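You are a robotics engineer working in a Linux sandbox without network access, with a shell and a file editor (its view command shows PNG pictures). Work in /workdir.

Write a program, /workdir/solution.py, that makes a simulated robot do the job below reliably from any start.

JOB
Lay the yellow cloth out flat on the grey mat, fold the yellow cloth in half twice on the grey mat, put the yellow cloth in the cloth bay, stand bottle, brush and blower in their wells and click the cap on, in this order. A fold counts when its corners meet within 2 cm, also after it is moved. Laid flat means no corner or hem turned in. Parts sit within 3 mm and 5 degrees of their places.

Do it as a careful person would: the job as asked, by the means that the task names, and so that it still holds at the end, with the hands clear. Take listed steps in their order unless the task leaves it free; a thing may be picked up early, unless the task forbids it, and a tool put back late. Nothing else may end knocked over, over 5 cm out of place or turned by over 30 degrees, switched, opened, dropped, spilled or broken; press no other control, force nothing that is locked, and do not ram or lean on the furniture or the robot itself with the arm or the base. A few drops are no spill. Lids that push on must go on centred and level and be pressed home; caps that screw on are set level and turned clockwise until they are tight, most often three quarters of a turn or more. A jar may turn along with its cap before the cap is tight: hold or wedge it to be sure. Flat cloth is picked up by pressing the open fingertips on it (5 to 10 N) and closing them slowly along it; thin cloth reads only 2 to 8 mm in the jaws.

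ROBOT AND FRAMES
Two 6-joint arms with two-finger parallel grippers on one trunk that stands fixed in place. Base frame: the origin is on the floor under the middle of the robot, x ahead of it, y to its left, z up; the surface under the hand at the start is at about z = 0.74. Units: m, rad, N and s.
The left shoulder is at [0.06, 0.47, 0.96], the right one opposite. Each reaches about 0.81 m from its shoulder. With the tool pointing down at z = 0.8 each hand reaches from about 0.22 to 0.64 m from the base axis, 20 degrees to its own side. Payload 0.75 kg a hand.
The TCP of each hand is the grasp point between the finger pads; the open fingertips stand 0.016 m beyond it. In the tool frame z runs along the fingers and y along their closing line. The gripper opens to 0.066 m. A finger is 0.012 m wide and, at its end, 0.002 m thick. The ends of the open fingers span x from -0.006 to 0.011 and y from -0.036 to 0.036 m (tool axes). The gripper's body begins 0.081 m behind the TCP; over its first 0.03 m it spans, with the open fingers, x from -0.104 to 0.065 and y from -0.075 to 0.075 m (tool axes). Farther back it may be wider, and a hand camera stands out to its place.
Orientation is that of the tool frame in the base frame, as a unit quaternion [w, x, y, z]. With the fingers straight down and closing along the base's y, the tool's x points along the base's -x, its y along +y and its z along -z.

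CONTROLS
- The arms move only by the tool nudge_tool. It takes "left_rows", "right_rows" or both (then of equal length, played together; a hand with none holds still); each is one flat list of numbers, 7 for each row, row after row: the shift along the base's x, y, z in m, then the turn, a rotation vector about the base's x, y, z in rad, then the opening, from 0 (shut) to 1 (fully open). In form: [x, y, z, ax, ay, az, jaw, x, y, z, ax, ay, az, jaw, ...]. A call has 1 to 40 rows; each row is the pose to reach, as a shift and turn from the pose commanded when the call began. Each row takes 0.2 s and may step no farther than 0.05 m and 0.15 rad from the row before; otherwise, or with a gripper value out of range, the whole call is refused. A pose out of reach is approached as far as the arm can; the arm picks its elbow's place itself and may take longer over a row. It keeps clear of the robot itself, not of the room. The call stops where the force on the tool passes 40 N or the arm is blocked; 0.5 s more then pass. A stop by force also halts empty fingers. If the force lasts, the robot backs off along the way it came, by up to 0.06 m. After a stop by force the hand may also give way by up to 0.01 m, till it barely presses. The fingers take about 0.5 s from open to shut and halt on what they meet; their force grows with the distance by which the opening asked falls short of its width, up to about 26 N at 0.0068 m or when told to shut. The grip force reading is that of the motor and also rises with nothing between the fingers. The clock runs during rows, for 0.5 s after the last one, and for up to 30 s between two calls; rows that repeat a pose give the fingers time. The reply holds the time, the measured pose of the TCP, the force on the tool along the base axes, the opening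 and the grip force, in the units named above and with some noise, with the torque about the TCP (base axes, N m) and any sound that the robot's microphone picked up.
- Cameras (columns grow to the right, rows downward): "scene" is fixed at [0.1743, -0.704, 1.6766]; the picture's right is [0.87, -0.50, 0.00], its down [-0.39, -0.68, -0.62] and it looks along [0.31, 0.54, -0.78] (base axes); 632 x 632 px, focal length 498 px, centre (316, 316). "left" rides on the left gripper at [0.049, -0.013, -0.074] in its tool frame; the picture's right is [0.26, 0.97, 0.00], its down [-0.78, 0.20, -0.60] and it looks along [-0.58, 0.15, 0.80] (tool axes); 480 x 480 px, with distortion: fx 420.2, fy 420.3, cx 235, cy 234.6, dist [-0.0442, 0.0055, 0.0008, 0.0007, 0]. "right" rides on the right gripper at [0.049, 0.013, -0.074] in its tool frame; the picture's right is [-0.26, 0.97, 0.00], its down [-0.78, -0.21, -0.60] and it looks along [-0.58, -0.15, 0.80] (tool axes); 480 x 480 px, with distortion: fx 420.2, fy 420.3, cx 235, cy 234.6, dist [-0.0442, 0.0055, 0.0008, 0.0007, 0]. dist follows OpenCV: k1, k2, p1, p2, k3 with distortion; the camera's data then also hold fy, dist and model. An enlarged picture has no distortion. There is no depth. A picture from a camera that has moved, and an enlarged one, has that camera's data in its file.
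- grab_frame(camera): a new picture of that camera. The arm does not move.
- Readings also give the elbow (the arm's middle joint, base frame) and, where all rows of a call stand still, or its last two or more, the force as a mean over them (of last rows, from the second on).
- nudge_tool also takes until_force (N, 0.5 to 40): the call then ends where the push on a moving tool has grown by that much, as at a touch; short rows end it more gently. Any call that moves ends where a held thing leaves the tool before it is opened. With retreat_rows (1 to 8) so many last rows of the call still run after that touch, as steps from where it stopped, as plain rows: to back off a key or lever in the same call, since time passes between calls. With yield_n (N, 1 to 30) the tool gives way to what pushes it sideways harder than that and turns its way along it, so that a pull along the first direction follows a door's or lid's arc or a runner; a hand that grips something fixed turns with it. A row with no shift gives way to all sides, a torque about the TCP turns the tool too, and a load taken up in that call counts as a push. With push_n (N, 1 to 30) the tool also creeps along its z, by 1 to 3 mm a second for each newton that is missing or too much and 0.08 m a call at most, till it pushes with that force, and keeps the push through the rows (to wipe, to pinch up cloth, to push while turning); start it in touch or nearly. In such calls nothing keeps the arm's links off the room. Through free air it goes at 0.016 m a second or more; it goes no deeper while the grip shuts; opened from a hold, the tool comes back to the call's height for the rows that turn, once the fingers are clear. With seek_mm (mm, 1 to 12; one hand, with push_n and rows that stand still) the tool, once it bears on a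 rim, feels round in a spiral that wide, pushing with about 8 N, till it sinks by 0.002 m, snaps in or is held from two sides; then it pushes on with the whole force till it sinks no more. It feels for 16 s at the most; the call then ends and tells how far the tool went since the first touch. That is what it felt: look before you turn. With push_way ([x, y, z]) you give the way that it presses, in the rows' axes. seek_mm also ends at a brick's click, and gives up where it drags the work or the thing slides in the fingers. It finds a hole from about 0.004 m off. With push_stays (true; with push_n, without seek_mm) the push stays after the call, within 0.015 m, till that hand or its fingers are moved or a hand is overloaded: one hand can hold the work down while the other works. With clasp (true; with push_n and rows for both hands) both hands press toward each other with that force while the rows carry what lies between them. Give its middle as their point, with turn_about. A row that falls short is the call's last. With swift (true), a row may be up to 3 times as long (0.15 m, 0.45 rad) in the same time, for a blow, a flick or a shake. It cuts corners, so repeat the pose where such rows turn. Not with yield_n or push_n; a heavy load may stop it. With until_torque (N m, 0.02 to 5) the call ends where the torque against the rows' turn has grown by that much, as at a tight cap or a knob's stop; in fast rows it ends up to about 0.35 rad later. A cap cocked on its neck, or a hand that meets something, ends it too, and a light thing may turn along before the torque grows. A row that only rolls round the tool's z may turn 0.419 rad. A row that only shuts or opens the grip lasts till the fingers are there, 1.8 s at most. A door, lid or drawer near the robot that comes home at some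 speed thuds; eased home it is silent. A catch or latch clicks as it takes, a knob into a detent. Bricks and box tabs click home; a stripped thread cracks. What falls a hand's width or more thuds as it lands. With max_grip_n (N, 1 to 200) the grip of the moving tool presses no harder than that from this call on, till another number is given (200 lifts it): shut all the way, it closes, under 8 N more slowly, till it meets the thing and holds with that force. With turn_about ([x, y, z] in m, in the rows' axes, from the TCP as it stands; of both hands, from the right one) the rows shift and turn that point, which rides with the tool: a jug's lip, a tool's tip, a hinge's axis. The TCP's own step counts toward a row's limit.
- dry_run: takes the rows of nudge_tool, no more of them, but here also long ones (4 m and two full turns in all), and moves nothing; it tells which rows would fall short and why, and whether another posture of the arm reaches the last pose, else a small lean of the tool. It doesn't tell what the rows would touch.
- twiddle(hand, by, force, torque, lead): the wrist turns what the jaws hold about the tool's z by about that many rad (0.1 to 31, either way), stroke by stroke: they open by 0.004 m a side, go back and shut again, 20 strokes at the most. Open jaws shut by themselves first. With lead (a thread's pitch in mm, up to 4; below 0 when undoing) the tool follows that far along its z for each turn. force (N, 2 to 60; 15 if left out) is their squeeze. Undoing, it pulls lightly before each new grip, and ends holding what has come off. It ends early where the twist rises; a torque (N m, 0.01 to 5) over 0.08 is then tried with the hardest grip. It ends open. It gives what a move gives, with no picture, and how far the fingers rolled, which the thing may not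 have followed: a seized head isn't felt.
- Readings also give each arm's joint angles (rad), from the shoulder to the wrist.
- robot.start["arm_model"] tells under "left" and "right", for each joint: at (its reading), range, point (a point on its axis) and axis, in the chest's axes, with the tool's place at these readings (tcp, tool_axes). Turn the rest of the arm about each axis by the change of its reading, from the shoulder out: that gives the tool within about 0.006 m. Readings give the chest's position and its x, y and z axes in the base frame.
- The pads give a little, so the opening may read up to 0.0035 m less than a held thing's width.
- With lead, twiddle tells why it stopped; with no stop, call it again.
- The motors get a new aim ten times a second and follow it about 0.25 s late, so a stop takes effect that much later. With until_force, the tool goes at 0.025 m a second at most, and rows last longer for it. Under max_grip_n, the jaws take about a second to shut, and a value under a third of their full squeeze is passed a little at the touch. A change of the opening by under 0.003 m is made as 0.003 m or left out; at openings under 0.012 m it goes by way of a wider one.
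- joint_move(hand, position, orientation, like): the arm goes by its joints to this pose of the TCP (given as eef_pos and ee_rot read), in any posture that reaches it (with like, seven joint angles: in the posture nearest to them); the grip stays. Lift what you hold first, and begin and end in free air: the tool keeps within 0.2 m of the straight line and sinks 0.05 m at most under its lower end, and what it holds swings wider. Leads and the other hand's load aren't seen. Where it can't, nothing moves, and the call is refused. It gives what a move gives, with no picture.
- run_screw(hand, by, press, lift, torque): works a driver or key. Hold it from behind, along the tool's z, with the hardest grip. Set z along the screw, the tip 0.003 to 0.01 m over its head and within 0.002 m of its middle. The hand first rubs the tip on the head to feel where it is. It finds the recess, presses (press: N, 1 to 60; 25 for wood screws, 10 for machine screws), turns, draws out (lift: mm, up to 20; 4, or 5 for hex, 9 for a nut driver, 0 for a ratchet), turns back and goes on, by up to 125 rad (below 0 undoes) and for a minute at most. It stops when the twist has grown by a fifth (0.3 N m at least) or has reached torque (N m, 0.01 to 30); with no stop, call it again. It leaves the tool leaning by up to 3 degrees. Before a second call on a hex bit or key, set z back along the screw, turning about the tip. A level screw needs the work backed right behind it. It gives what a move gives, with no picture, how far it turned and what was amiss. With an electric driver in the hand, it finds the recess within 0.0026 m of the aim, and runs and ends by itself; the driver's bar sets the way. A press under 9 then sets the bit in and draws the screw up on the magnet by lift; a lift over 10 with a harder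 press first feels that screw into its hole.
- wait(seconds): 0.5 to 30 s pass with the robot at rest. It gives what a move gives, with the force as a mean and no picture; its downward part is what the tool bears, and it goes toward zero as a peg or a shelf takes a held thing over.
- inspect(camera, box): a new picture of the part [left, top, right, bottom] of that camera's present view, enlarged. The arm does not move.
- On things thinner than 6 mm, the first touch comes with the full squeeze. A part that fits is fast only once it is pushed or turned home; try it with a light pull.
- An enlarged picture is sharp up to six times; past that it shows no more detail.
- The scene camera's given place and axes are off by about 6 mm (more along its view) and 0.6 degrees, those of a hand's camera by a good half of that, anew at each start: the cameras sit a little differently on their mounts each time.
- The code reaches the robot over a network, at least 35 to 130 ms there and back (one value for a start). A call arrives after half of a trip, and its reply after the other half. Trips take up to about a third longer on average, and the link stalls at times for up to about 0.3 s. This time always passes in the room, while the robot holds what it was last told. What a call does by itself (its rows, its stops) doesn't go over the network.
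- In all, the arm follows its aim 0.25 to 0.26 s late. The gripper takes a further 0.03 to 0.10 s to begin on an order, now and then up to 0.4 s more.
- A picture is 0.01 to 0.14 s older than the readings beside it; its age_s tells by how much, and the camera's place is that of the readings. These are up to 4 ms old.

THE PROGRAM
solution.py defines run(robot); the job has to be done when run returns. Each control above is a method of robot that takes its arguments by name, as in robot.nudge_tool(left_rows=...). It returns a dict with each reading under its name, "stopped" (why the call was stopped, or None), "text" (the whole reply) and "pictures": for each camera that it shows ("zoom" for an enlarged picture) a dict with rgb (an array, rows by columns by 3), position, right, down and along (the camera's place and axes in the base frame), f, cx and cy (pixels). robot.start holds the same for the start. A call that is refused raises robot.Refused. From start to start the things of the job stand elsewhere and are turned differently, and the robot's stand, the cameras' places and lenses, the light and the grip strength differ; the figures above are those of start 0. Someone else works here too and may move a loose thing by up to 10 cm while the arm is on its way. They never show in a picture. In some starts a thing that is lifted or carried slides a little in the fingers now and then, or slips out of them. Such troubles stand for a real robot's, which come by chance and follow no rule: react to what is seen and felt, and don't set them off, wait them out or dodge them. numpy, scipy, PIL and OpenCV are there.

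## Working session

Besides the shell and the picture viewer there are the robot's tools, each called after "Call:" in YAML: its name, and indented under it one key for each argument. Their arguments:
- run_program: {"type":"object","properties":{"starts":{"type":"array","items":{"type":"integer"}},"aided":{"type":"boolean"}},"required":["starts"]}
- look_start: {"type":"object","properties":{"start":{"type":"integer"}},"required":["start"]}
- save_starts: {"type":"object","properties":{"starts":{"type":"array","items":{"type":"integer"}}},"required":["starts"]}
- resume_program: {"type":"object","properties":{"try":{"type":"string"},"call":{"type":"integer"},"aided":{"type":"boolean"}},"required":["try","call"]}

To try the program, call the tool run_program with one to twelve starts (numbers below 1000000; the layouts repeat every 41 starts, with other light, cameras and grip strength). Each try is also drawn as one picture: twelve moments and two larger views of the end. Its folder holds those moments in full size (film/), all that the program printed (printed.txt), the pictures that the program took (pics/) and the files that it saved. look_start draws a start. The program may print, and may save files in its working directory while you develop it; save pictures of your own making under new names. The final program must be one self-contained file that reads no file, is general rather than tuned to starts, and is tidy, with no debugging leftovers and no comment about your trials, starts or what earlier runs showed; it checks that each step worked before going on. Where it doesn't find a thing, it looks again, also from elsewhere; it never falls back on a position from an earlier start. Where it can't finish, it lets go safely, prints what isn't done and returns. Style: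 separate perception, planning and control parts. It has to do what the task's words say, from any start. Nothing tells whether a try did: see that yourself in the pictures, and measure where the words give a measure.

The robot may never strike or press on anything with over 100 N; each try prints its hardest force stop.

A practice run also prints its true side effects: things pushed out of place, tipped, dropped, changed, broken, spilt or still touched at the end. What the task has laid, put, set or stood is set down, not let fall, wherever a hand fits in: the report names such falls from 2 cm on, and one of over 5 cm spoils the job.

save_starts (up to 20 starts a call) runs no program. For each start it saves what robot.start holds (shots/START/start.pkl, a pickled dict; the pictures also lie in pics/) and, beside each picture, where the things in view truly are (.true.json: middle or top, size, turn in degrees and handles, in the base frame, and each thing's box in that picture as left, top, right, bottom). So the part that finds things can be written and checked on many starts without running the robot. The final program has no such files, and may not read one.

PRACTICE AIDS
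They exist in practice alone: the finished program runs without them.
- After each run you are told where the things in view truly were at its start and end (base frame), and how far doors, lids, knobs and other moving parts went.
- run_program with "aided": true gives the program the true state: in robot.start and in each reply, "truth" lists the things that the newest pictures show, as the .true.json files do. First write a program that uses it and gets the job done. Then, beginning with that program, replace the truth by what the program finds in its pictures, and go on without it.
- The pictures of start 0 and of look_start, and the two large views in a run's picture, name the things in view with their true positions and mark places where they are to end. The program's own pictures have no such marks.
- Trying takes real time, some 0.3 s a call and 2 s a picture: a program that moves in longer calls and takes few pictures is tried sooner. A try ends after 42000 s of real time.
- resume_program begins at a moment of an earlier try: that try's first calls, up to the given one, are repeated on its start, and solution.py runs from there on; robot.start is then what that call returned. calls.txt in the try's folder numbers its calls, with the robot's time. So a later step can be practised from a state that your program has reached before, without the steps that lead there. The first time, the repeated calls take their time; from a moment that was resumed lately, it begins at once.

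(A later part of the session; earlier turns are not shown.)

Call:
run_program:
  starts: [329,333,335,340,342,344,349,350,352,357,358,362]
  aided: true

```text
start 329: the program ran to its end; ended at 1101 s after 637 calls; force stops 0; side effects: screen cloth is still touched; picture: runs/081_start329/film.png
truly, at the start (base frame, m): yellow cloth middle [0.542, 0.27, 0.762], its own corners [[0.436, 0.292, 0.75], [0.502, 0.207, 0.741], [0.625, 0.208, 0.741], [0.519, 0.377, 0.741]], 21% lying open; cloth bay top [0.473, -0.47, 0.752], turned -90.0 degrees; screen cleaner bottle middle [0.375, -0.262, 0.756], turned 179.0 degrees; red vent brush middle [0.309, -0.464, 0.79], turned 61.0 degrees; black dust blower middle [0.337, -0.68, 0.758], turned -179.0 degrees; blue spray cap middle [0.321, -0.54, 0.762], turned -52.0 degrees; cleaning board middle [0.467, -0.47, 0.744], turned -90.0 degrees; blue cleaning case middle [0.502, -0.47, 0.762], turned -90.0 degrees
truly, at the end (base frame, m): yellow cloth middle [0.485, -0.033, 0.742], its own corners [[0.318, 0.116, 0.741], [0.621, 0.114, 0.741], [0.646, -0.186, 0.746], [0.35, -0.185, 0.75]], 95% lying open; grey mat top [0.485, -0.12, 0.74], turned -90.0 degrees; cloth bay top [0.473, -0.471, 0.752], turned -90.0 degrees; screen cleaner bottle middle [0.437, -0.648, 0.791], turned -140.0 degrees; red vent brush middle [0.309, -0.464, 0.79], turned 61.0 degrees; black dust blower middle [0.337, -0.68, 0.758], turned -179.0 degrees; blue spray cap middle [0.321, -0.54, 0.762], turned -52.0 degrees; cleaning board middle [0.467, -0.47, 0.744], turned -90.0 degrees; leaflet middle [0.801, -0.159, 0.873], turned -98.0 degrees; blue cleaning case middle [0.502, -0.471, 0.762], turned -90.0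 degrees
None 19:41:30
[256] FLAT after 189 0.99 sides [319, 318, 312, 314] skew 0.6 z [1, 4, 5, 6] at [462, -94] 155
[310] F1 far/near [-3, 7, 2] [-2, 7, 7] sheet [320, 154, 319, 152] 11 excess 15 179
[385] F2 max 15 near-far [-6, 3, 4] sheet [172, 183, 148, 149] 11 excess 30 224
[423] BAY max 17 [74, 61, 760] outline [-80, -100] [84, 68] excess 16 252
[423] CHECK False
the cloth: it does not lie well in the bay
spreading: the cloth slipped out
[1101] TIME UP spread
real 6774

start 333: the program ran to its end; ended at 1101 s after 611 calls; force stops 0; side effects: screen cloth is still touched; picture: runs/081_start333/film.png
truly, at the start (base frame, m): yellow cloth middle [0.557, 0.2, 0.76], its own corners [[0.458, 0.252, 0.748], [0.492, 0.177, 0.741], [0.633, 0.125, 0.741], [0.574, 0.313, 0.741]], 23% lying open; grey mat top [0.485, -0.12, 0.74], turned -90.0 degrees; cloth bay top [0.473, -0.47, 0.752], turned -90.0 degrees; screen cleaner bottle middle [0.288, -0.274, 0.756], turned 1.0 degrees; red vent brush middle [0.31, -0.492, 0.79], turned 47.0 degrees; black dust blower middle [0.329, -0.565, 0.798], turned -90.0 degrees; blue spray cap middle [0.415, -0.32, 0.752], turned 3.0 degrees; cleaning board middle [0.467, -0.47, 0.744], turned -90.0 degrees; blue cleaning case middle [0.502, -0.47, 0.762], turned -90.0 degrees
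truly, at the end (base frame, m): yellow cloth middle [0.457, -0.064, 0.756], its own corners [[0.413, -0.223, 0.815], [0.449, 0.005, 0.742], [0.429, 0.107, 0.741], [0.399, -0.03, 0.744]], 36% lying open; cloth bay top [0.473, -0.47, 0.752], turned -90.0 degrees; screen cleaner bottle middle [0.329, -0.424, 0.799], turned -140.0 degrees; red vent brush middle [0.31, -0.492, 0.79], turned 47.0 degrees; black dust blower middle [0.329, -0.565, 0.798], turned -90.0 degrees; blue spray cap middle [0.364, -0.644, 0.754], turned 45.0 degrees; cleaning board middle [0.467, -0.47, 0.744], turned -90.0 degrees; blue cleaning case middle [0.502, -0.47, 0.762], turned -90.0 degrees; leaflet middle [0.789, -0.161, 0.873], turned -84.0 degrees
None 19:41:30
[295] FLAT after 184 0.99 sides [317, 318, 311, 312] skew 0.9 z [1, 5, 2, 7] at [464, -90] 184
[346] F1 far/near [5, -1, 3] [1, 5, 3] sheet [323, 142, 319, 155] 12 excess 17 209
[420] F2 max 18 near-far [-7, 6, 12] sheet [175, 170, 155, 150] 10 excess 20 254
[458] BAY max 33 [80, 67, 759] outline [-78, -92] [84, 86] excess 27 283
[458] CHECK False
the cloth: it does not lie well in the bay
spreading: the corner is no longer there
[1101] TIME UP spread
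real 7176

start 335: the program ran to its end; ended at 1101 s after 677 calls; force stops 0; side effects: screen cloth is still touched; picture: runs/081_start335/film.png
truly, at the start (base frame, m): yellow cloth middle [0.58, 0.338, 0.759], its own corners [[0.463, 0.362, 0.747], [0.513, 0.298, 0.741], [0.648, 0.248, 0.742], [0.602, 0.437, 0.741]], 28% lying open; grey mat top [0.485, -0.02, 0.74], turned -90.0 degrees; cloth bay top [0.473, -0.37, 0.752], turned -90.0 degrees; screen cleaner bottle middle [0.307, -0.289, 0.799], turned -148.0 degrees; red vent brush middle [0.304, -0.39, 0.79], turned 98.0 degrees; black dust blower middle [0.328, -0.486, 0.798], turned -170.0 degrees; blue spray cap middle [0.329, -0.34, 0.762], turned -90.0 degrees; cleaning board middle [0.467, -0.37, 0.744], turned -90.0 degrees; blue cleaning case middle [0.502, -0.37, 0.762], turned -90.0 degrees
truly, at the end (base frame, m): yellow cloth middle [0.431, -0.024, 0.791], its own corners [[0.477, -0.167, 0.815], [0.479, -0.026, 0.756], [0.442, 0.124, 0.827], [0.51, -0.081, 0.762]], 26% lying open; grey mat top [0.485, -0.02, 0.74], turned -90.0 degrees; cloth bay top [0.473, -0.37, 0.752], turned -90.0 degrees; screen cleaner bottle middle [0.313, -0.568, 0.791], turned -149.0 degrees; red vent brush middle [0.304, -0.39, 0.79], turned 98.0 degrees; black dust blower middle [0.328, -0.486, 0.798], turned -170.0 degrees; blue spray cap middle [0.329, -0.34, 0.762], turned -90.0 degrees; cleaning board middle [0.467, -0.37, 0.744], turned -90.0 degrees; blue cleaning case middle [0.502, -0.37, 0.762], turned -90.0 degrees; leaflet middle [0.823, 0.0, 0.873], turned -98.0 degrees; white lead plug middle [0.596, -0.543, 0.752], turned 0.0 degrees
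None 19:42:04
[278] FLAT after 214 1.0 sides [318, 317, 314, 312] skew 0.3 z [1, 1, 7, 3] at [504, -23] 179
[335] F1 far/near [-1, 3, 2] [0, 4, 10] sheet [319, 167, 316, 150] 4 excess 14 205
[409] F2 max 26 near-far [-8, 0, 11] sheet [165, 173, 146, 153] 12 excess 20 249
[447] BAY max 30 [52, 83, 761] outline [-94, -90] [79, 87] excess 6 277
[447] CHECK True
the cloth: it does not lie well in the bay
[928] FLAT after 397 0.98 sides [315, 314, 314, 314] skew 0.1 z [6, 3, 1, 4] at [451, -28] 582
[982] F1 far/near [-12, 30, 2] [-14, -2, -1] sheet [321, 172, 323, 144] 5 excess 19 609
[1056] F2 max 45 near-far [-11, 25, 9] sheet [159, 193, 160, 160] 14 excess 40 654
[1101] TIME UP f2
real 6772

start 340: the program ran to its end; ended at 1101 s after 683 calls; force stops 0; side effects: screen cloth is still touched; picture: runs/081_start340/film.png
truly, at the start (base frame, m): yellow cloth middle [0.496, 0.2, 0.758], its own corners [[0.406, 0.276, 0.748], [0.415, 0.19, 0.741], [0.523, 0.085, 0.742], [0.531, 0.287, 0.768]], 25% lying open; cloth bay top [0.473, -0.47, 0.752], turned -90.0 degrees; screen cleaner bottle middle [0.329, -0.436, 0.799], turned -13.0 degrees; red vent brush middle [0.329, -0.498, 0.79], turned -90.0 degrees; black dust blower middle [0.329, -0.565, 0.798], turned -90.0 degrees; blue spray cap middle [0.272, -0.353, 0.752], turned 89.0 degrees; cleaning board middle [0.467, -0.47, 0.744], turned -90.0 degrees; blue cleaning case middle [0.502, -0.47, 0.762], turned -90.0 degrees; leaflet middle [0.778, -0.06, 0.873], turned -94.0 degrees
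truly, at the end (base frame, m): yellow cloth middle [0.437, -0.098, 0.742], its own corners [[0.591, 0.062, 0.744], [0.288, 0.039, 0.75], [0.281, -0.255, 0.746], [0.592, -0.248, 0.747]], 95% lying open; grey mat top [0.485, -0.12, 0.74], turned -90.0 degrees; cloth bay top [0.473, -0.47, 0.752], turned -90.0 degrees; screen cleaner bottle middle [0.329, -0.436, 0.799], turned -13.0 degrees; red vent brush middle [0.329, -0.498, 0.79], turned -90.0 degrees; black dust blower middle [0.329, -0.565, 0.798], turned -90.0 degrees; blue spray cap middle [0.272, -0.353, 0.752], turned 89.0 degrees; cleaning board middle [0.467, -0.47, 0.744], turned -90.0 degrees; blue cleaning case middle [0.502, -0.47, 0.762], turned -90.0 degrees
None 19:41:28
[730] FLAT after 698 0.99 sides [311, 310, 312, 311] skew 1.8 z [1, 9, 4, 9] at [464, -99] 488
[782] F1 far/near [-24, 57, 11] [-16, 52, -1] sheet [323, 154, 322, 149] 9 excess 13 515
[854] F2 max 74 near-far [-9, 14, 10] sheet [157, 179, 152, 150] 10 excess 26 560
[892] BAY max 61 [58, 63, 762] outline [-91, -82] [78, 82] excess 7 588
[892] CHECK True
the cloth: it does not lie well in the bay
[1101] TIME UP spread
real 6836

start 342: the program ran to its end; ended at 1101 s after 711 calls; force stops 0; side effects: screen cloth is still touched; picture: runs/081_start342/film.png
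truly, at the start (base frame, m): yellow cloth middle [0.481, 0.189, 0.758], its own corners [[0.365, 0.205, 0.751], [0.416, 0.128, 0.744], [0.585, 0.161, 0.741], [0.435, 0.284, 0.742]], 23% lying open; cloth bay top [0.473, -0.47, 0.752], turned -90.0 degrees; screen cleaner bottle middle [0.333, -0.438, 0.799], turned 14.0 degrees; red vent brush middle [0.329, -0.498, 0.79], turned -90.0 degrees; black dust blower middle [0.301, -0.596, 0.798], turned 112.0 degrees; blue spray cap middle [0.265, -0.492, 0.752], turned -93.0 degrees; cleaning board middle [0.467, -0.47, 0.744], turned -90.0 degrees; blue cleaning case middle [0.502, -0.47, 0.762], turned -90.0 degrees; white lead plug middle [0.596, -0.643, 0.752], turned 0.0 degrees
truly, at the end (base frame, m): yellow cloth middle [0.474, -0.07, 0.742], its own corners [[0.322, 0.082, 0.748], [0.322, -0.228, 0.744], [0.63, -0.225, 0.747], [0.613, 0.069, 0.76]], 93% lying open; grey mat top [0.485, -0.12, 0.74], turned -90.0 degrees; cloth bay top [0.473, -0.47, 0.752], turned -90.0 degrees; screen cleaner bottle middle [0.333, -0.438, 0.799], turned 14.0 degrees; red vent brush middle [0.329, -0.498, 0.79], turned -90.0 degrees; black dust blower middle [0.301, -0.596, 0.798], turned 112.0 degrees; blue spray cap middle [0.265, -0.492, 0.752], turned -93.0 degrees; cleaning board middle [0.467, -0.47, 0.744], turned -90.0 degrees; blue cleaning case middle [0.502, -0.47, 0.762], turned -90.0 degrees
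None 19:42:05
[274] FLAT after 242 0.98 sides [308, 316, 314, 315] skew 0.7 z [3, 4, 1, 2] at [468, -102] 189
[326] F1 far/near [-1, 3, 3] [-1, 3, 3] sheet [319, 163, 319, 150] 6 excess 10 217
[397] F2 max 11 near-far [4, 7, 3] sheet [161, 168, 157, 155] 10 excess 15 261
[434] BAY max 9 [74, 64, 757] outline [-81, -91] [79, 70] excess 5 290
[434] CHECK True
the cloth: it does not lie well in the bay
[1101] TIME UP spread
real 6615

start 344: the program ran to its end; ended at 811 s after 507 calls; force stops 0; side effects: none; picture: runs/081_start344/film.png
truly, at the start (base frame, m): yellow cloth middle [0.41, 0.174, 0.76], its own corners [[0.318, 0.222, 0.747], [0.342, 0.174, 0.741], [0.465, 0.068, 0.743], [0.413, 0.272, 0.741]], 21% lying open; grey mat top [0.435, -0.17, 0.74], turned -90.0 degrees; cloth bay top [0.423, -0.52, 0.752], turned -90.0 degrees; screen cleaner bottle middle [0.279, -0.425, 0.799], turned -90.0 degrees; red vent brush middle [0.383, -0.38, 0.782], turned -71.0 degrees; black dust blower middle [0.276, -0.584, 0.798], turned 170.0 degrees; blue spray cap middle [0.279, -0.49, 0.762], turned -90.0 degrees; cleaning board middle [0.417, -0.52, 0.744], turned -90.0 degrees; blue cleaning case middle [0.452, -0.52, 0.762], turned -90.0 degrees
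truly, at the end (base frame, m): yellow cloth middle [0.42, -0.523, 0.757], its own corners [[0.49, -0.446, 0.762], [0.491, -0.445, 0.755], [0.502, -0.449, 0.755], [0.481, -0.443, 0.761]], 26% lying open; cloth bay top [0.423, -0.52, 0.752], turned -90.0 degrees; screen cleaner bottle middle [0.551, -0.458, 0.803], turned -88.0 degrees; red vent brush middle [0.551, -0.515, 0.794], turned -84.0 degrees; black dust blower middle [0.551, -0.579, 0.802], turned 155.0 degrees; blue spray cap middle [0.551, -0.458, 0.844], turned -86.0 degrees; cleaning board middle [0.417, -0.52, 0.744], turned -90.0 degrees; blue cleaning case middle [0.452, -0.52, 0.762], turned -90.0 degrees
None 19:42:08
[512] FLAT after 424 0.97 sides [315, 315, 302, 314] skew 0.9 z [7, 1, 12, 5] at [423, -144] 292
[563] F1 far/near [-11, 10, -2] [-7, -4, 8] sheet [320, 155, 321, 151] 7 excess 10 318
[635] F2 max 23 near-far [-9, 9, 7] sheet [155, 159, 154, 154] 10 excess 14 362
[672] BAY max 23 [68, 74, 758] outline [-83, -92] [82, 77] excess 8 390
[672] CHECK True
[706] sits bottle True true [0.2, -0.1, -0.2] 0
[735] sits brush True true [0.1, 0.7, 0.0] 0
[766] sits blower True true [0.7, -1.6, 0.0] 0
[808] sits cap True true [-0.4, -0.4, -1.2] 0
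[808] DONE []
real 4656

start 349: the program ran to its end; ended at 1101 s after 684 calls; force stops 0; side effects: screen cloth is still touched; picture: runs/081_start349/film.png
truly, at the start (base frame, m): yellow cloth middle [0.537, 0.245, 0.76], its own corners [[0.437, 0.288, 0.747], [0.462, 0.229, 0.741], [0.6, 0.133, 0.741], [0.527, 0.334, 0.741]], 23% lying open; grey mat top [0.485, -0.12, 0.74], turned -90.0 degrees; cloth bay top [0.473, -0.47, 0.752], turned -90.0 degrees; screen cleaner bottle middle [0.301, -0.425, 0.799], turned 69.0 degrees; red vent brush middle [0.403, -0.646, 0.75], turned 6.0 degrees; black dust blower middle [0.306, -0.556, 0.798], turned -81.0 degrees; blue spray cap middle [0.307, -0.489, 0.762], turned 88.0 degrees; cleaning board middle [0.467, -0.47, 0.744], turned -90.0 degrees; blue cleaning case middle [0.502, -0.47, 0.762], turned -90.0 degrees; white lead plug middle [0.596, -0.643, 0.752], turned 0.0 degrees; grey lead plug middle [0.583, -0.703, 0.752], turned -2.0 degrees
truly, at the end (base frame, m): yellow cloth middle [0.444, -0.058, 0.743], its own corners [[0.286, 0.018, 0.749], [0.291, 0.017, 0.741], [0.604, 0.014, 0.746], [0.601, 0.016, 0.751]], 51% lying open; grey mat top [0.485, -0.12, 0.74], turned -90.0 degrees; cloth bay top [0.473, -0.47, 0.752], turned -90.0 degrees; screen cleaner bottle middle [0.301, -0.425, 0.799], turned 69.0 degrees; red vent brush middle [0.403, -0.646, 0.75], turned 6.0 degrees; black dust blower middle [0.306, -0.556, 0.798], turned -81.0 degrees; blue spray cap middle [0.307, -0.489, 0.762], turned 88.0 degrees; leaflet middle [0.768, -0.042, 0.873], turned -79.0 degrees
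None 19:41:30
[226] FLAT after 195 0.99 sides [311, 315, 309, 313] skew -0.7 z [4, 4, 7, 9] at [462, -92] 143
[280] F1 far/near [0, 5, 1] [2, -2, 8] sheet [318, 156, 318, 150] 9 excess 12 169
[354] F2 max 16 near-far [-2, 5, 11] sheet [158, 176, 162, 152] 9 excess 23 214
[390] BAY max 12 [83, 56, 761] outline [-81, -98] [91, 72] excess 6 242
[390] CHECK True
the cloth: it does not lie well in the bay
[1025] FLAT after 553 0.99 sides [313, 316, 312, 312] skew 0.3 z [1, 5, 6, 7] at [461, -97] 650
[1089] F1 far/near [-3, 2, 5] [-5, 3, 12] sheet [315, 159, 321, 150] 7 excess 9 677
[1100] TIME UP f2
real 6786

start 350: the program ran to its end; ended at 1103 s after 662 calls; force stops 1, the hardest at 43 N; side effects: screen cloth is still touched; picture: runs/081_start350/film.png
truly, at the start (base frame, m): yellow cloth middle [0.448, 0.125, 0.761], its own corners [[0.377, 0.207, 0.746], [0.378, 0.127, 0.741], [0.451, -0.001, 0.742], [0.471, 0.217, 0.741]], 21% lying open; cloth bay top [0.473, -0.52, 0.752], turned -90.0 degrees; screen cleaner bottle middle [0.323, -0.393, 0.799], turned 81.0 degrees; red vent brush middle [0.337, -0.538, 0.79], turned -139.0 degrees; black dust blower middle [0.307, -0.469, 0.798], turned 10.0 degrees; blue spray cap middle [0.379, -0.373, 0.752], turned 179.0 degrees; cleaning board middle [0.467, -0.52, 0.744], turned -90.0 degrees; blue cleaning case middle [0.502, -0.52, 0.762], turned -90.0 degrees; leaflet middle [0.771, -0.091, 0.873], turned -110.0 degrees
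truly, at the end (base frame, m): yellow cloth middle [0.455, -0.141, 0.743], its own corners [[0.3, 0.007, 0.742], [0.58, 0.027, 0.747], [0.615, -0.284, 0.747], [0.322, -0.307, 0.746]], 91% lying open; grey mat top [0.485, -0.17, 0.74], turned -90.0 degrees; cloth bay top [0.473, -0.52, 0.752], turned -90.0 degrees; screen cleaner bottle middle [0.33, -0.625, 0.799], turned 66.0 degrees; red vent brush middle [0.337, -0.538, 0.79], turned -139.0 degrees; black dust blower middle [0.314, -0.72, 0.79], turned -5.0 degrees; blue spray cap middle [0.389, -0.697, 0.754], turned -92.0 degrees; cleaning board middle [0.467, -0.52, 0.744], turned -90.0 degrees; blue cleaning case middle [0.502, -0.52, 0.762], turned -90.0 degrees; leaflet middle [0.771, -0.091, 0.873], turned -110.0 degrees; white lead plug middle [0.596, -0.693, 0.752], turned 0.0 degrees
truly, parts that move: top spares cabinet drawer slides from 0 (shut) to 315 (open) mm: 0 at the start, 0 to 0 on the way, 0 at the end
None 19:41:28
[330] FLAT after 198 0.97 sides [311, 310, 303, 311] skew -0.8 z [1, 8, 21, 9] at [446, -135] 191
[382] F1 far/near [-1, 3, 4] [2, -5, 21] sheet [318, 156, 317, 151] 6 excess 8 219
[453] F2 max 19 near-far [-10, 4, 5] sheet [155, 176, 159, 149] 8 excess 23 263
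[490] BAY max 15 [67, 69, 763] outline [-87, -91] [74, 73] excess 7 292
[490] CHECK True
the cloth: it does not lie well in the bay
spreading: a pinch came up empty
[1083] FLAT after 515 0.97 sides [308, 314, 306, 311] skew -0.5 z [6, 4, 7, 3] at [445, -142] 653
[1103] TIME UP f1
real 6802

start 352: the program ran to its end; ended at 1102 s after 617 calls; force stops 0; side effects: screen cloth on the floor; picture: runs/081_start352/film.png
truly, at the start (base frame, m): yellow cloth middle [0.468, 0.249, 0.759], its own corners [[0.349, 0.257, 0.747], [0.408, 0.193, 0.746], [0.59, 0.211, 0.745], [0.441, 0.353, 0.741]], 22% lying open; grey mat top [0.485, -0.07, 0.74], turned -90.0 degrees; cloth bay top [0.473, -0.42, 0.752], turned -90.0 degrees; screen cleaner bottle middle [0.3, -0.445, 0.799], turned 164.0 degrees; red vent brush middle [0.346, -0.46, 0.79], turned 88.0 degrees; black dust blower middle [0.326, -0.544, 0.798], turned 5.0 degrees; blue spray cap middle [0.339, -0.339, 0.762], turned 138.0 degrees; cleaning board middle [0.467, -0.42, 0.744], turned -90.0 degrees; blue cleaning case middle [0.502, -0.42, 0.762], turned -90.0 degrees; leaflet middle [0.752, -0.044, 0.873], turned -88.0 degrees
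truly, at the end (base frame, m): yellow cloth middle [0.266, 0.078, 0.018], its own corners [[0.351, 0.25, 0.001], [0.273, 0.039, 0.002], [0.235, -0.098, 0.014], [0.16, 0.158, 0.047]], 39% lying open; grey mat top [0.485, -0.07, 0.74], turned -90.0 degrees; cloth bay top [0.473, -0.42, 0.752], turned -90.0 degrees; screen cleaner bottle middle [0.3, -0.445, 0.799], turned 164.0 degrees; red vent brush middle [0.346, -0.46, 0.79], turned 88.0 degrees; black dust blower middle [0.326, -0.544, 0.798], turned 5.0 degrees; blue spray cap middle [0.339, -0.339, 0.762], turned 138.0 degrees
None 19:42:07
[206] FLAT after 175 0.98 sides [315, 318, 313, 314] skew 0.2 z [1, 3, 6, 7] at [475, -57] 134
[263] F1 far/near [3, -2, 8] [2, 6, 9] sheet [318, 149, 318, 152] 9 excess 13 163
[337] F2 max 22 near-far [-1, -4, 11] sheet [157, 167, 163, 150] 9 excess 14 208
[372] BAY max 23 [65, 76, 762] outline [-90, -84] [74, 86] excess 16 236
[372] CHECK False
the cloth: it does not lie well in the bay
spreading: the cloth slipped out
the cloth: the cloth is not to be seen
the cloth: the cloth is not to be seen
the cloth: the cloth is not to be seen
the cloth: the cloth is not to be seen
the cloth: the cloth is not to be seen
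[1102] TIME UP spread
real 7703

start 357: the program ran to its end; ended at 1100 s after 672 calls; force stops 0; side effects: none; picture: runs/081_start357/film.png
truly, at the start (base frame, m): yellow cloth middle [0.511, 0.185, 0.762], its own corners [[0.412, 0.22, 0.745], [0.441, 0.128, 0.741], [0.577, 0.077, 0.741], [0.485, 0.276, 0.741]], 21% lying open; grey mat top [0.485, -0.17, 0.74], turned -90.0 degrees; cloth bay top [0.473, -0.52, 0.752], turned -90.0 degrees; screen cleaner bottle middle [0.356, -0.315, 0.756], turned 180.0 degrees; red vent brush middle [0.315, -0.525, 0.79], turned 44.0 degrees; black dust blower middle [0.325, -0.45, 0.798], turned -25.0 degrees; blue spray cap middle [0.404, -0.676, 0.752], turned -174.0 degrees; cleaning board middle [0.467, -0.52, 0.744], turned -90.0 degrees; blue cleaning case middle [0.502, -0.52, 0.762], turned -90.0 degrees
truly, at the end (base frame, m): yellow cloth middle [0.497, -0.126, 0.743], its own corners [[0.576, 0.016, 0.756], [0.585, -0.267, 0.777], [0.343, -0.279, 0.749], [0.358, 0.034, 0.749]], 85% lying open; grey mat top [0.485, -0.17, 0.74], turned -90.0 degrees; cloth bay top [0.473, -0.52, 0.752], turned -90.0 degrees; screen cleaner bottle middle [0.331, -0.611, 0.799], turned 139.0 degrees; red vent brush middle [0.315, -0.525, 0.79], turned 44.0 degrees; black dust blower middle [0.314, -0.697, 0.79], turned -71.0 degrees; blue spray cap middle [0.404, -0.676, 0.752], turned -174.0 degrees; cleaning board middle [0.467, -0.52, 0.744], turned -90.0 degrees; blue cleaning case middle [0.502, -0.52, 0.762], turned -90.0 degrees
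None 19:41:29
[305] FLAT after 211 0.97 sides [311, 310, 313, 310] skew 1.8 z [1, 9, 6, 4] at [454, -134] 186
[360] F1 far/near [-1, 0, 4] [-3, 2, 6] sheet [315, 154, 320, 152] 8 excess 11 212
[429] F2 max 13 near-far [-2, 3, 5] sheet [160, 164, 157, 155] 7 excess 11 256
[466] BAY max 15 [61, 80, 758] outline [-94, -88] [75, 81] excess 6 284
[466] CHECK True
the cloth: it does not lie well in the bay
[1100] TIME UP spread
real 6730

start 358: the program ran to its end; ended at 1104 s after 649 calls; force stops 0; side effects: screen cloth is still touched; picture: runs/081_start358/film.png
truly, at the start (base frame, m): yellow cloth middle [0.537, 0.148, 0.759], its own corners [[0.438, 0.211, 0.749], [0.451, 0.118, 0.741], [0.612, 0.045, 0.741], [0.544, 0.25, 0.753]], 24% lying open; grey mat top [0.485, -0.12, 0.74], turned -90.0 degrees; cloth bay top [0.473, -0.47, 0.752], turned -90.0 degrees; screen cleaner bottle middle [0.396, -0.263, 0.756], turned 3.0 degrees; red vent brush middle [0.322, -0.468, 0.79], turned -177.0 degrees; black dust blower middle [0.306, -0.554, 0.798], turned 35.0 degrees; blue spray cap middle [0.333, -0.311, 0.752], turned 6.0 degrees
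truly, at the end (base frame, m): yellow cloth middle [0.279, -0.083, 0.923], its own corners [[0.265, 0.065, 0.76], [0.27, -0.236, 0.792], [0.255, -0.218, 1.073], [0.254, 0.073, 1.06]], 13% lying open; grey mat top [0.485, -0.12, 0.74], turned -90.0 degrees; cloth bay top [0.473, -0.47, 0.752], turned -90.0 degrees; screen cleaner bottle middle [0.363, -0.645, 0.791], turned -15.0 degrees; red vent brush middle [0.322, -0.468, 0.79], turned -177.0 degrees; black dust blower middle [0.306, -0.554, 0.798], turned 35.0 degrees
None 19:42:11
spreading: the right hand cannot hold the cloth there
[487] FLAT after 380 0.99 sides [313, 318, 311, 312] skew 0.2 z [3, 1, 1, 5] at [465, -97] 292
[538] F1 far/near [0, 5, 1] [-4, 5, 1] sheet [318, 159, 318, 145] 6 excess 8 319
[610] F2 max 17 near-far [-8, 8, 6] sheet [159, 172, 157, 151] 10 excess 19 363
[648] BAY max 12 [44, 55, 760] outline [-99, -107] [67, 56] excess 13 392
the cloth: it does not lie well in the bay
[1104] TIME UP spread
real 6937

start 362: the program ran to its end; ended at 1104 s after 611 calls; force stops 1, the hardest at 40 N; side effects: none; picture: runs/081_start362/film.png
truly, at the start (base frame, m): yellow cloth middle [0.422, 0.301, 0.76], its own corners [[0.342, 0.373, 0.753], [0.357, 0.313, 0.741], [0.445, 0.198, 0.741], [0.436, 0.4, 0.756]], 21% lying open; grey mat top [0.435, -0.07, 0.74], turned -90.0 degrees; cloth bay top [0.423, -0.42, 0.752], turned -90.0 degrees; screen cleaner bottle middle [0.267, -0.4, 0.799], turned -59.0 degrees; red vent brush middle [0.279, -0.448, 0.79], turned -90.0 degrees; black dust blower middle [0.279, -0.515, 0.798], turned -90.0 degrees; blue spray cap middle [0.354, -0.573, 0.752], turned 0.0 degrees; cleaning board middle [0.417, -0.42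, 0.744], turned -90.0 degrees; blue cleaning case middle [0.452, -0.42, 0.762], turned -90.0 degrees; white lead plug middle [0.546, -0.593, 0.752], turned 0.0 degrees
truly, at the end (base frame, m): yellow cloth middle [0.401, -0.062, 0.742], its own corners [[0.557, -0.223, 0.745], [0.246, -0.217, 0.747], [0.246, 0.099, 0.745], [0.561, 0.092, 0.742]], 97% lying open; grey mat top [0.435, -0.07, 0.74], turned -90.0 degrees; cloth bay top [0.423, -0.42, 0.752], turned -90.0 degrees; screen cleaner bottle middle [0.267, -0.4, 0.799], turned -59.0 degrees; red vent brush middle [0.279, -0.448, 0.79], turned -90.0 degrees; black dust blower middle [0.279, -0.515, 0.798], turned -90.0 degrees; blue spray cap middle [0.354, -0.573, 0.752], turned 0.0 degrees; cleaning board middle [0.417, -0.42, 0.744], turned -90.0 degrees
None 19:42:04
[216] FLAT after 183 0.98 sides [310, 316, 310, 308] skew 0.0 z [1, 1, 7, 5] at [460, -64] 130
[269] F1 far/near [-2, 10, 2] [-4, 3, 6] sheet [326, 148, 313, 154] 8 excess 14 154
[343] F2 max 15 near-far [4, 7, 4] sheet [174, 182, 147, 145] 11 excess 29 199
[381] BAY max 30 [62, 71, 757] outline [-88, -91] [75, 86] excess 25 228
[381] CHECK False
the cloth: it does not lie well in the bay
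spreading: no second corner is in reach
[1104] TIME UP spread
real 7528
```

```bash
cd /workdir; ls; wc -l src/*.py; ls runs | tail -14
```

```text
dev
pics
queue
runs
shots
solution.py
src
src_048
src_049
src_051
src_052
src_053
src_062
src_067
src_073
src_077
src_078
src_079
src_080
src_081
start0
    59 src/a_head.py
   187 src/b_kin.py
   458 src/c_calib.py
   230 src/d_cloth.py
   355 src/e_parts.py
   155 src/k_plan.py
   512 src/l_plan_cloth.py
   111 src/l_plan_parts.py
   239 src/m_control.py
   616 src/n_cloth.py
   281 src/o_parts.py
    52 src/p_survey.py
   101 src/q_job.py
  3356 total
080_start323
080_start327
081_start329
081_start333
081_start335
081_start340
081_start342
081_start344
081_start349
081_start350
081_start352
081_start357
081_start358
081_start362
```

```bash
cd /workdir; cat src/q_job.py
```

```text
# ======================================================================================================
# The job
# ======================================================================================================
class Job:
    """The steps in their order. Each begins with a look at what the one before has left."""
    CLOTH_TIME = 1500  # s; after that the cloth is given up
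    REFOLD_TIME = 1000  # s; after that a doubtful fold is let stand

    def __init__(self, robot):
        self.rig = Rig(robot)
        self.cloth = self.parts = None
        self.stage = 0  # of the cloth: 0 not folded, 1 folded once, 2 folded twice, 3 brought to the bay
        self.doubts = []
        self.undone = ["lay the cloth flat, fold it twice and put it in the bay"] + [
            f"stand the {name} in its well" for name in WELLS] + ["click the cap on"]

    def check_fold(self, outline, deep, allowed, what):
        """Whether the cloth has the outline of an even fold; late in the job, a fair one will do."""
        excess = Sheet(outline).excess(deep, STRIP_WIDTH)
        if excess > allowed and self.rig.clock > self.REFOLD_TIME and excess < 0.06:
            self.doubts.append(f"{what} may be uneven")
            return True
        return excess <= allowed

    def start_anew(self, outline, open_corner, why):
        self.stage = 0
        self.cloth.shake_out(outline, open_corner)
        raise Failed(why)

    def advance_cloth(self):
        """The cloth's next step. Gives whether it is seen folded in the bay."""
        cloth, room = self.cloth, self.rig.room
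        if self.stage == 0:
            self.doubts = []
            cloth.fold_first(cloth.spread(self.CLOTH_TIME))
        elif self.stage == 1:
            outline = cloth.outline(distance=0.38)
            if not self.check_fold(outline, CLOTH_SIDE - 0.003, 0.028, "the first fold"):
                self.start_anew(outline, 3, "the first fold is uneven")
            cloth.fold_second(cloth.place_strip(outline))
        elif self.stage == 2:
            self.parts.find_case()
            outline = cloth.outline(distance=0.3)
            if not self.check_fold(outline, STRIP_WIDTH + 0.002, 0.035, "the second fold"):
                self.start_anew(outline, 2, "the second fold is uneven")
            cloth.stow(outline)
        else:
            self.parts.find_case()
            outline = cloth.outline(["right"], 0.3, BAY_FLOOR + 0.004)
            inside = np.abs(room.case.inv()(outline.points[outline.known])[:, :2]).max() < BAY_HALF + 0.006
            allowed = min(0.011 + 0.001 * cloth.shakes, 0.016)  # drawing it in has smoothed it, so that its outline tells more
            if not (inside and self.check_fold(outline, STRIP_WIDTH + 0.002, allowed, "the cloth in the bay")):
                self.start_anew(outline, 2, "it does not lie well in the bay")
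            return True
        self.stage += 1
        return False

    def pack_cloth(self):
        """A step that fails is tried again; cloth that is not as that step needs it is spread anew."""
        failures = 0
        while True:
            try:
                if self.advance_cloth():
                    break
                failures = 0
            except Failed as trouble:
                print("the cloth:", trouble)
                self.cloth.put_down()
                failures += 1
                if self.rig.clock > self.CLOTH_TIME or failures > 8:
                    raise
                self.stage = self.stage if failures < 4 else 0
        self.rig.room.bay_filled = True

    def do(self):
        self.parts = PartWork(self.rig, survey(self.rig))
        self.cloth = ClothWork(self.rig)
        self.parts.clear_the_way()
        self.pack_cloth()
        self.undone.pop(0)
        for name in PROFILES:
            self.parts.seat(name)
            self.undone.pop(0)

    def stand_clear(self):
        """Set down what is still held, and take the hands away."""
        for step in ([self.cloth.put_down, lambda: self.rig.rest(*HANDS)] if self.cloth else []):
            try:
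                step()
            except (Failed, self.rig.robot.Refused) as trouble:
                print("standing clear:", trouble)


def run(robot):
    job = Job(robot)
    try:
        job.do()
    except Exception as trouble:  # whatever it is, the hands must still let go safely
        print("Stopped:", repr(trouble))
    job.stand_clear()
    print("; ".join(["Not done: " + ", ".join(job.undone) if job.undone else "Done"] + job.doubts))
```

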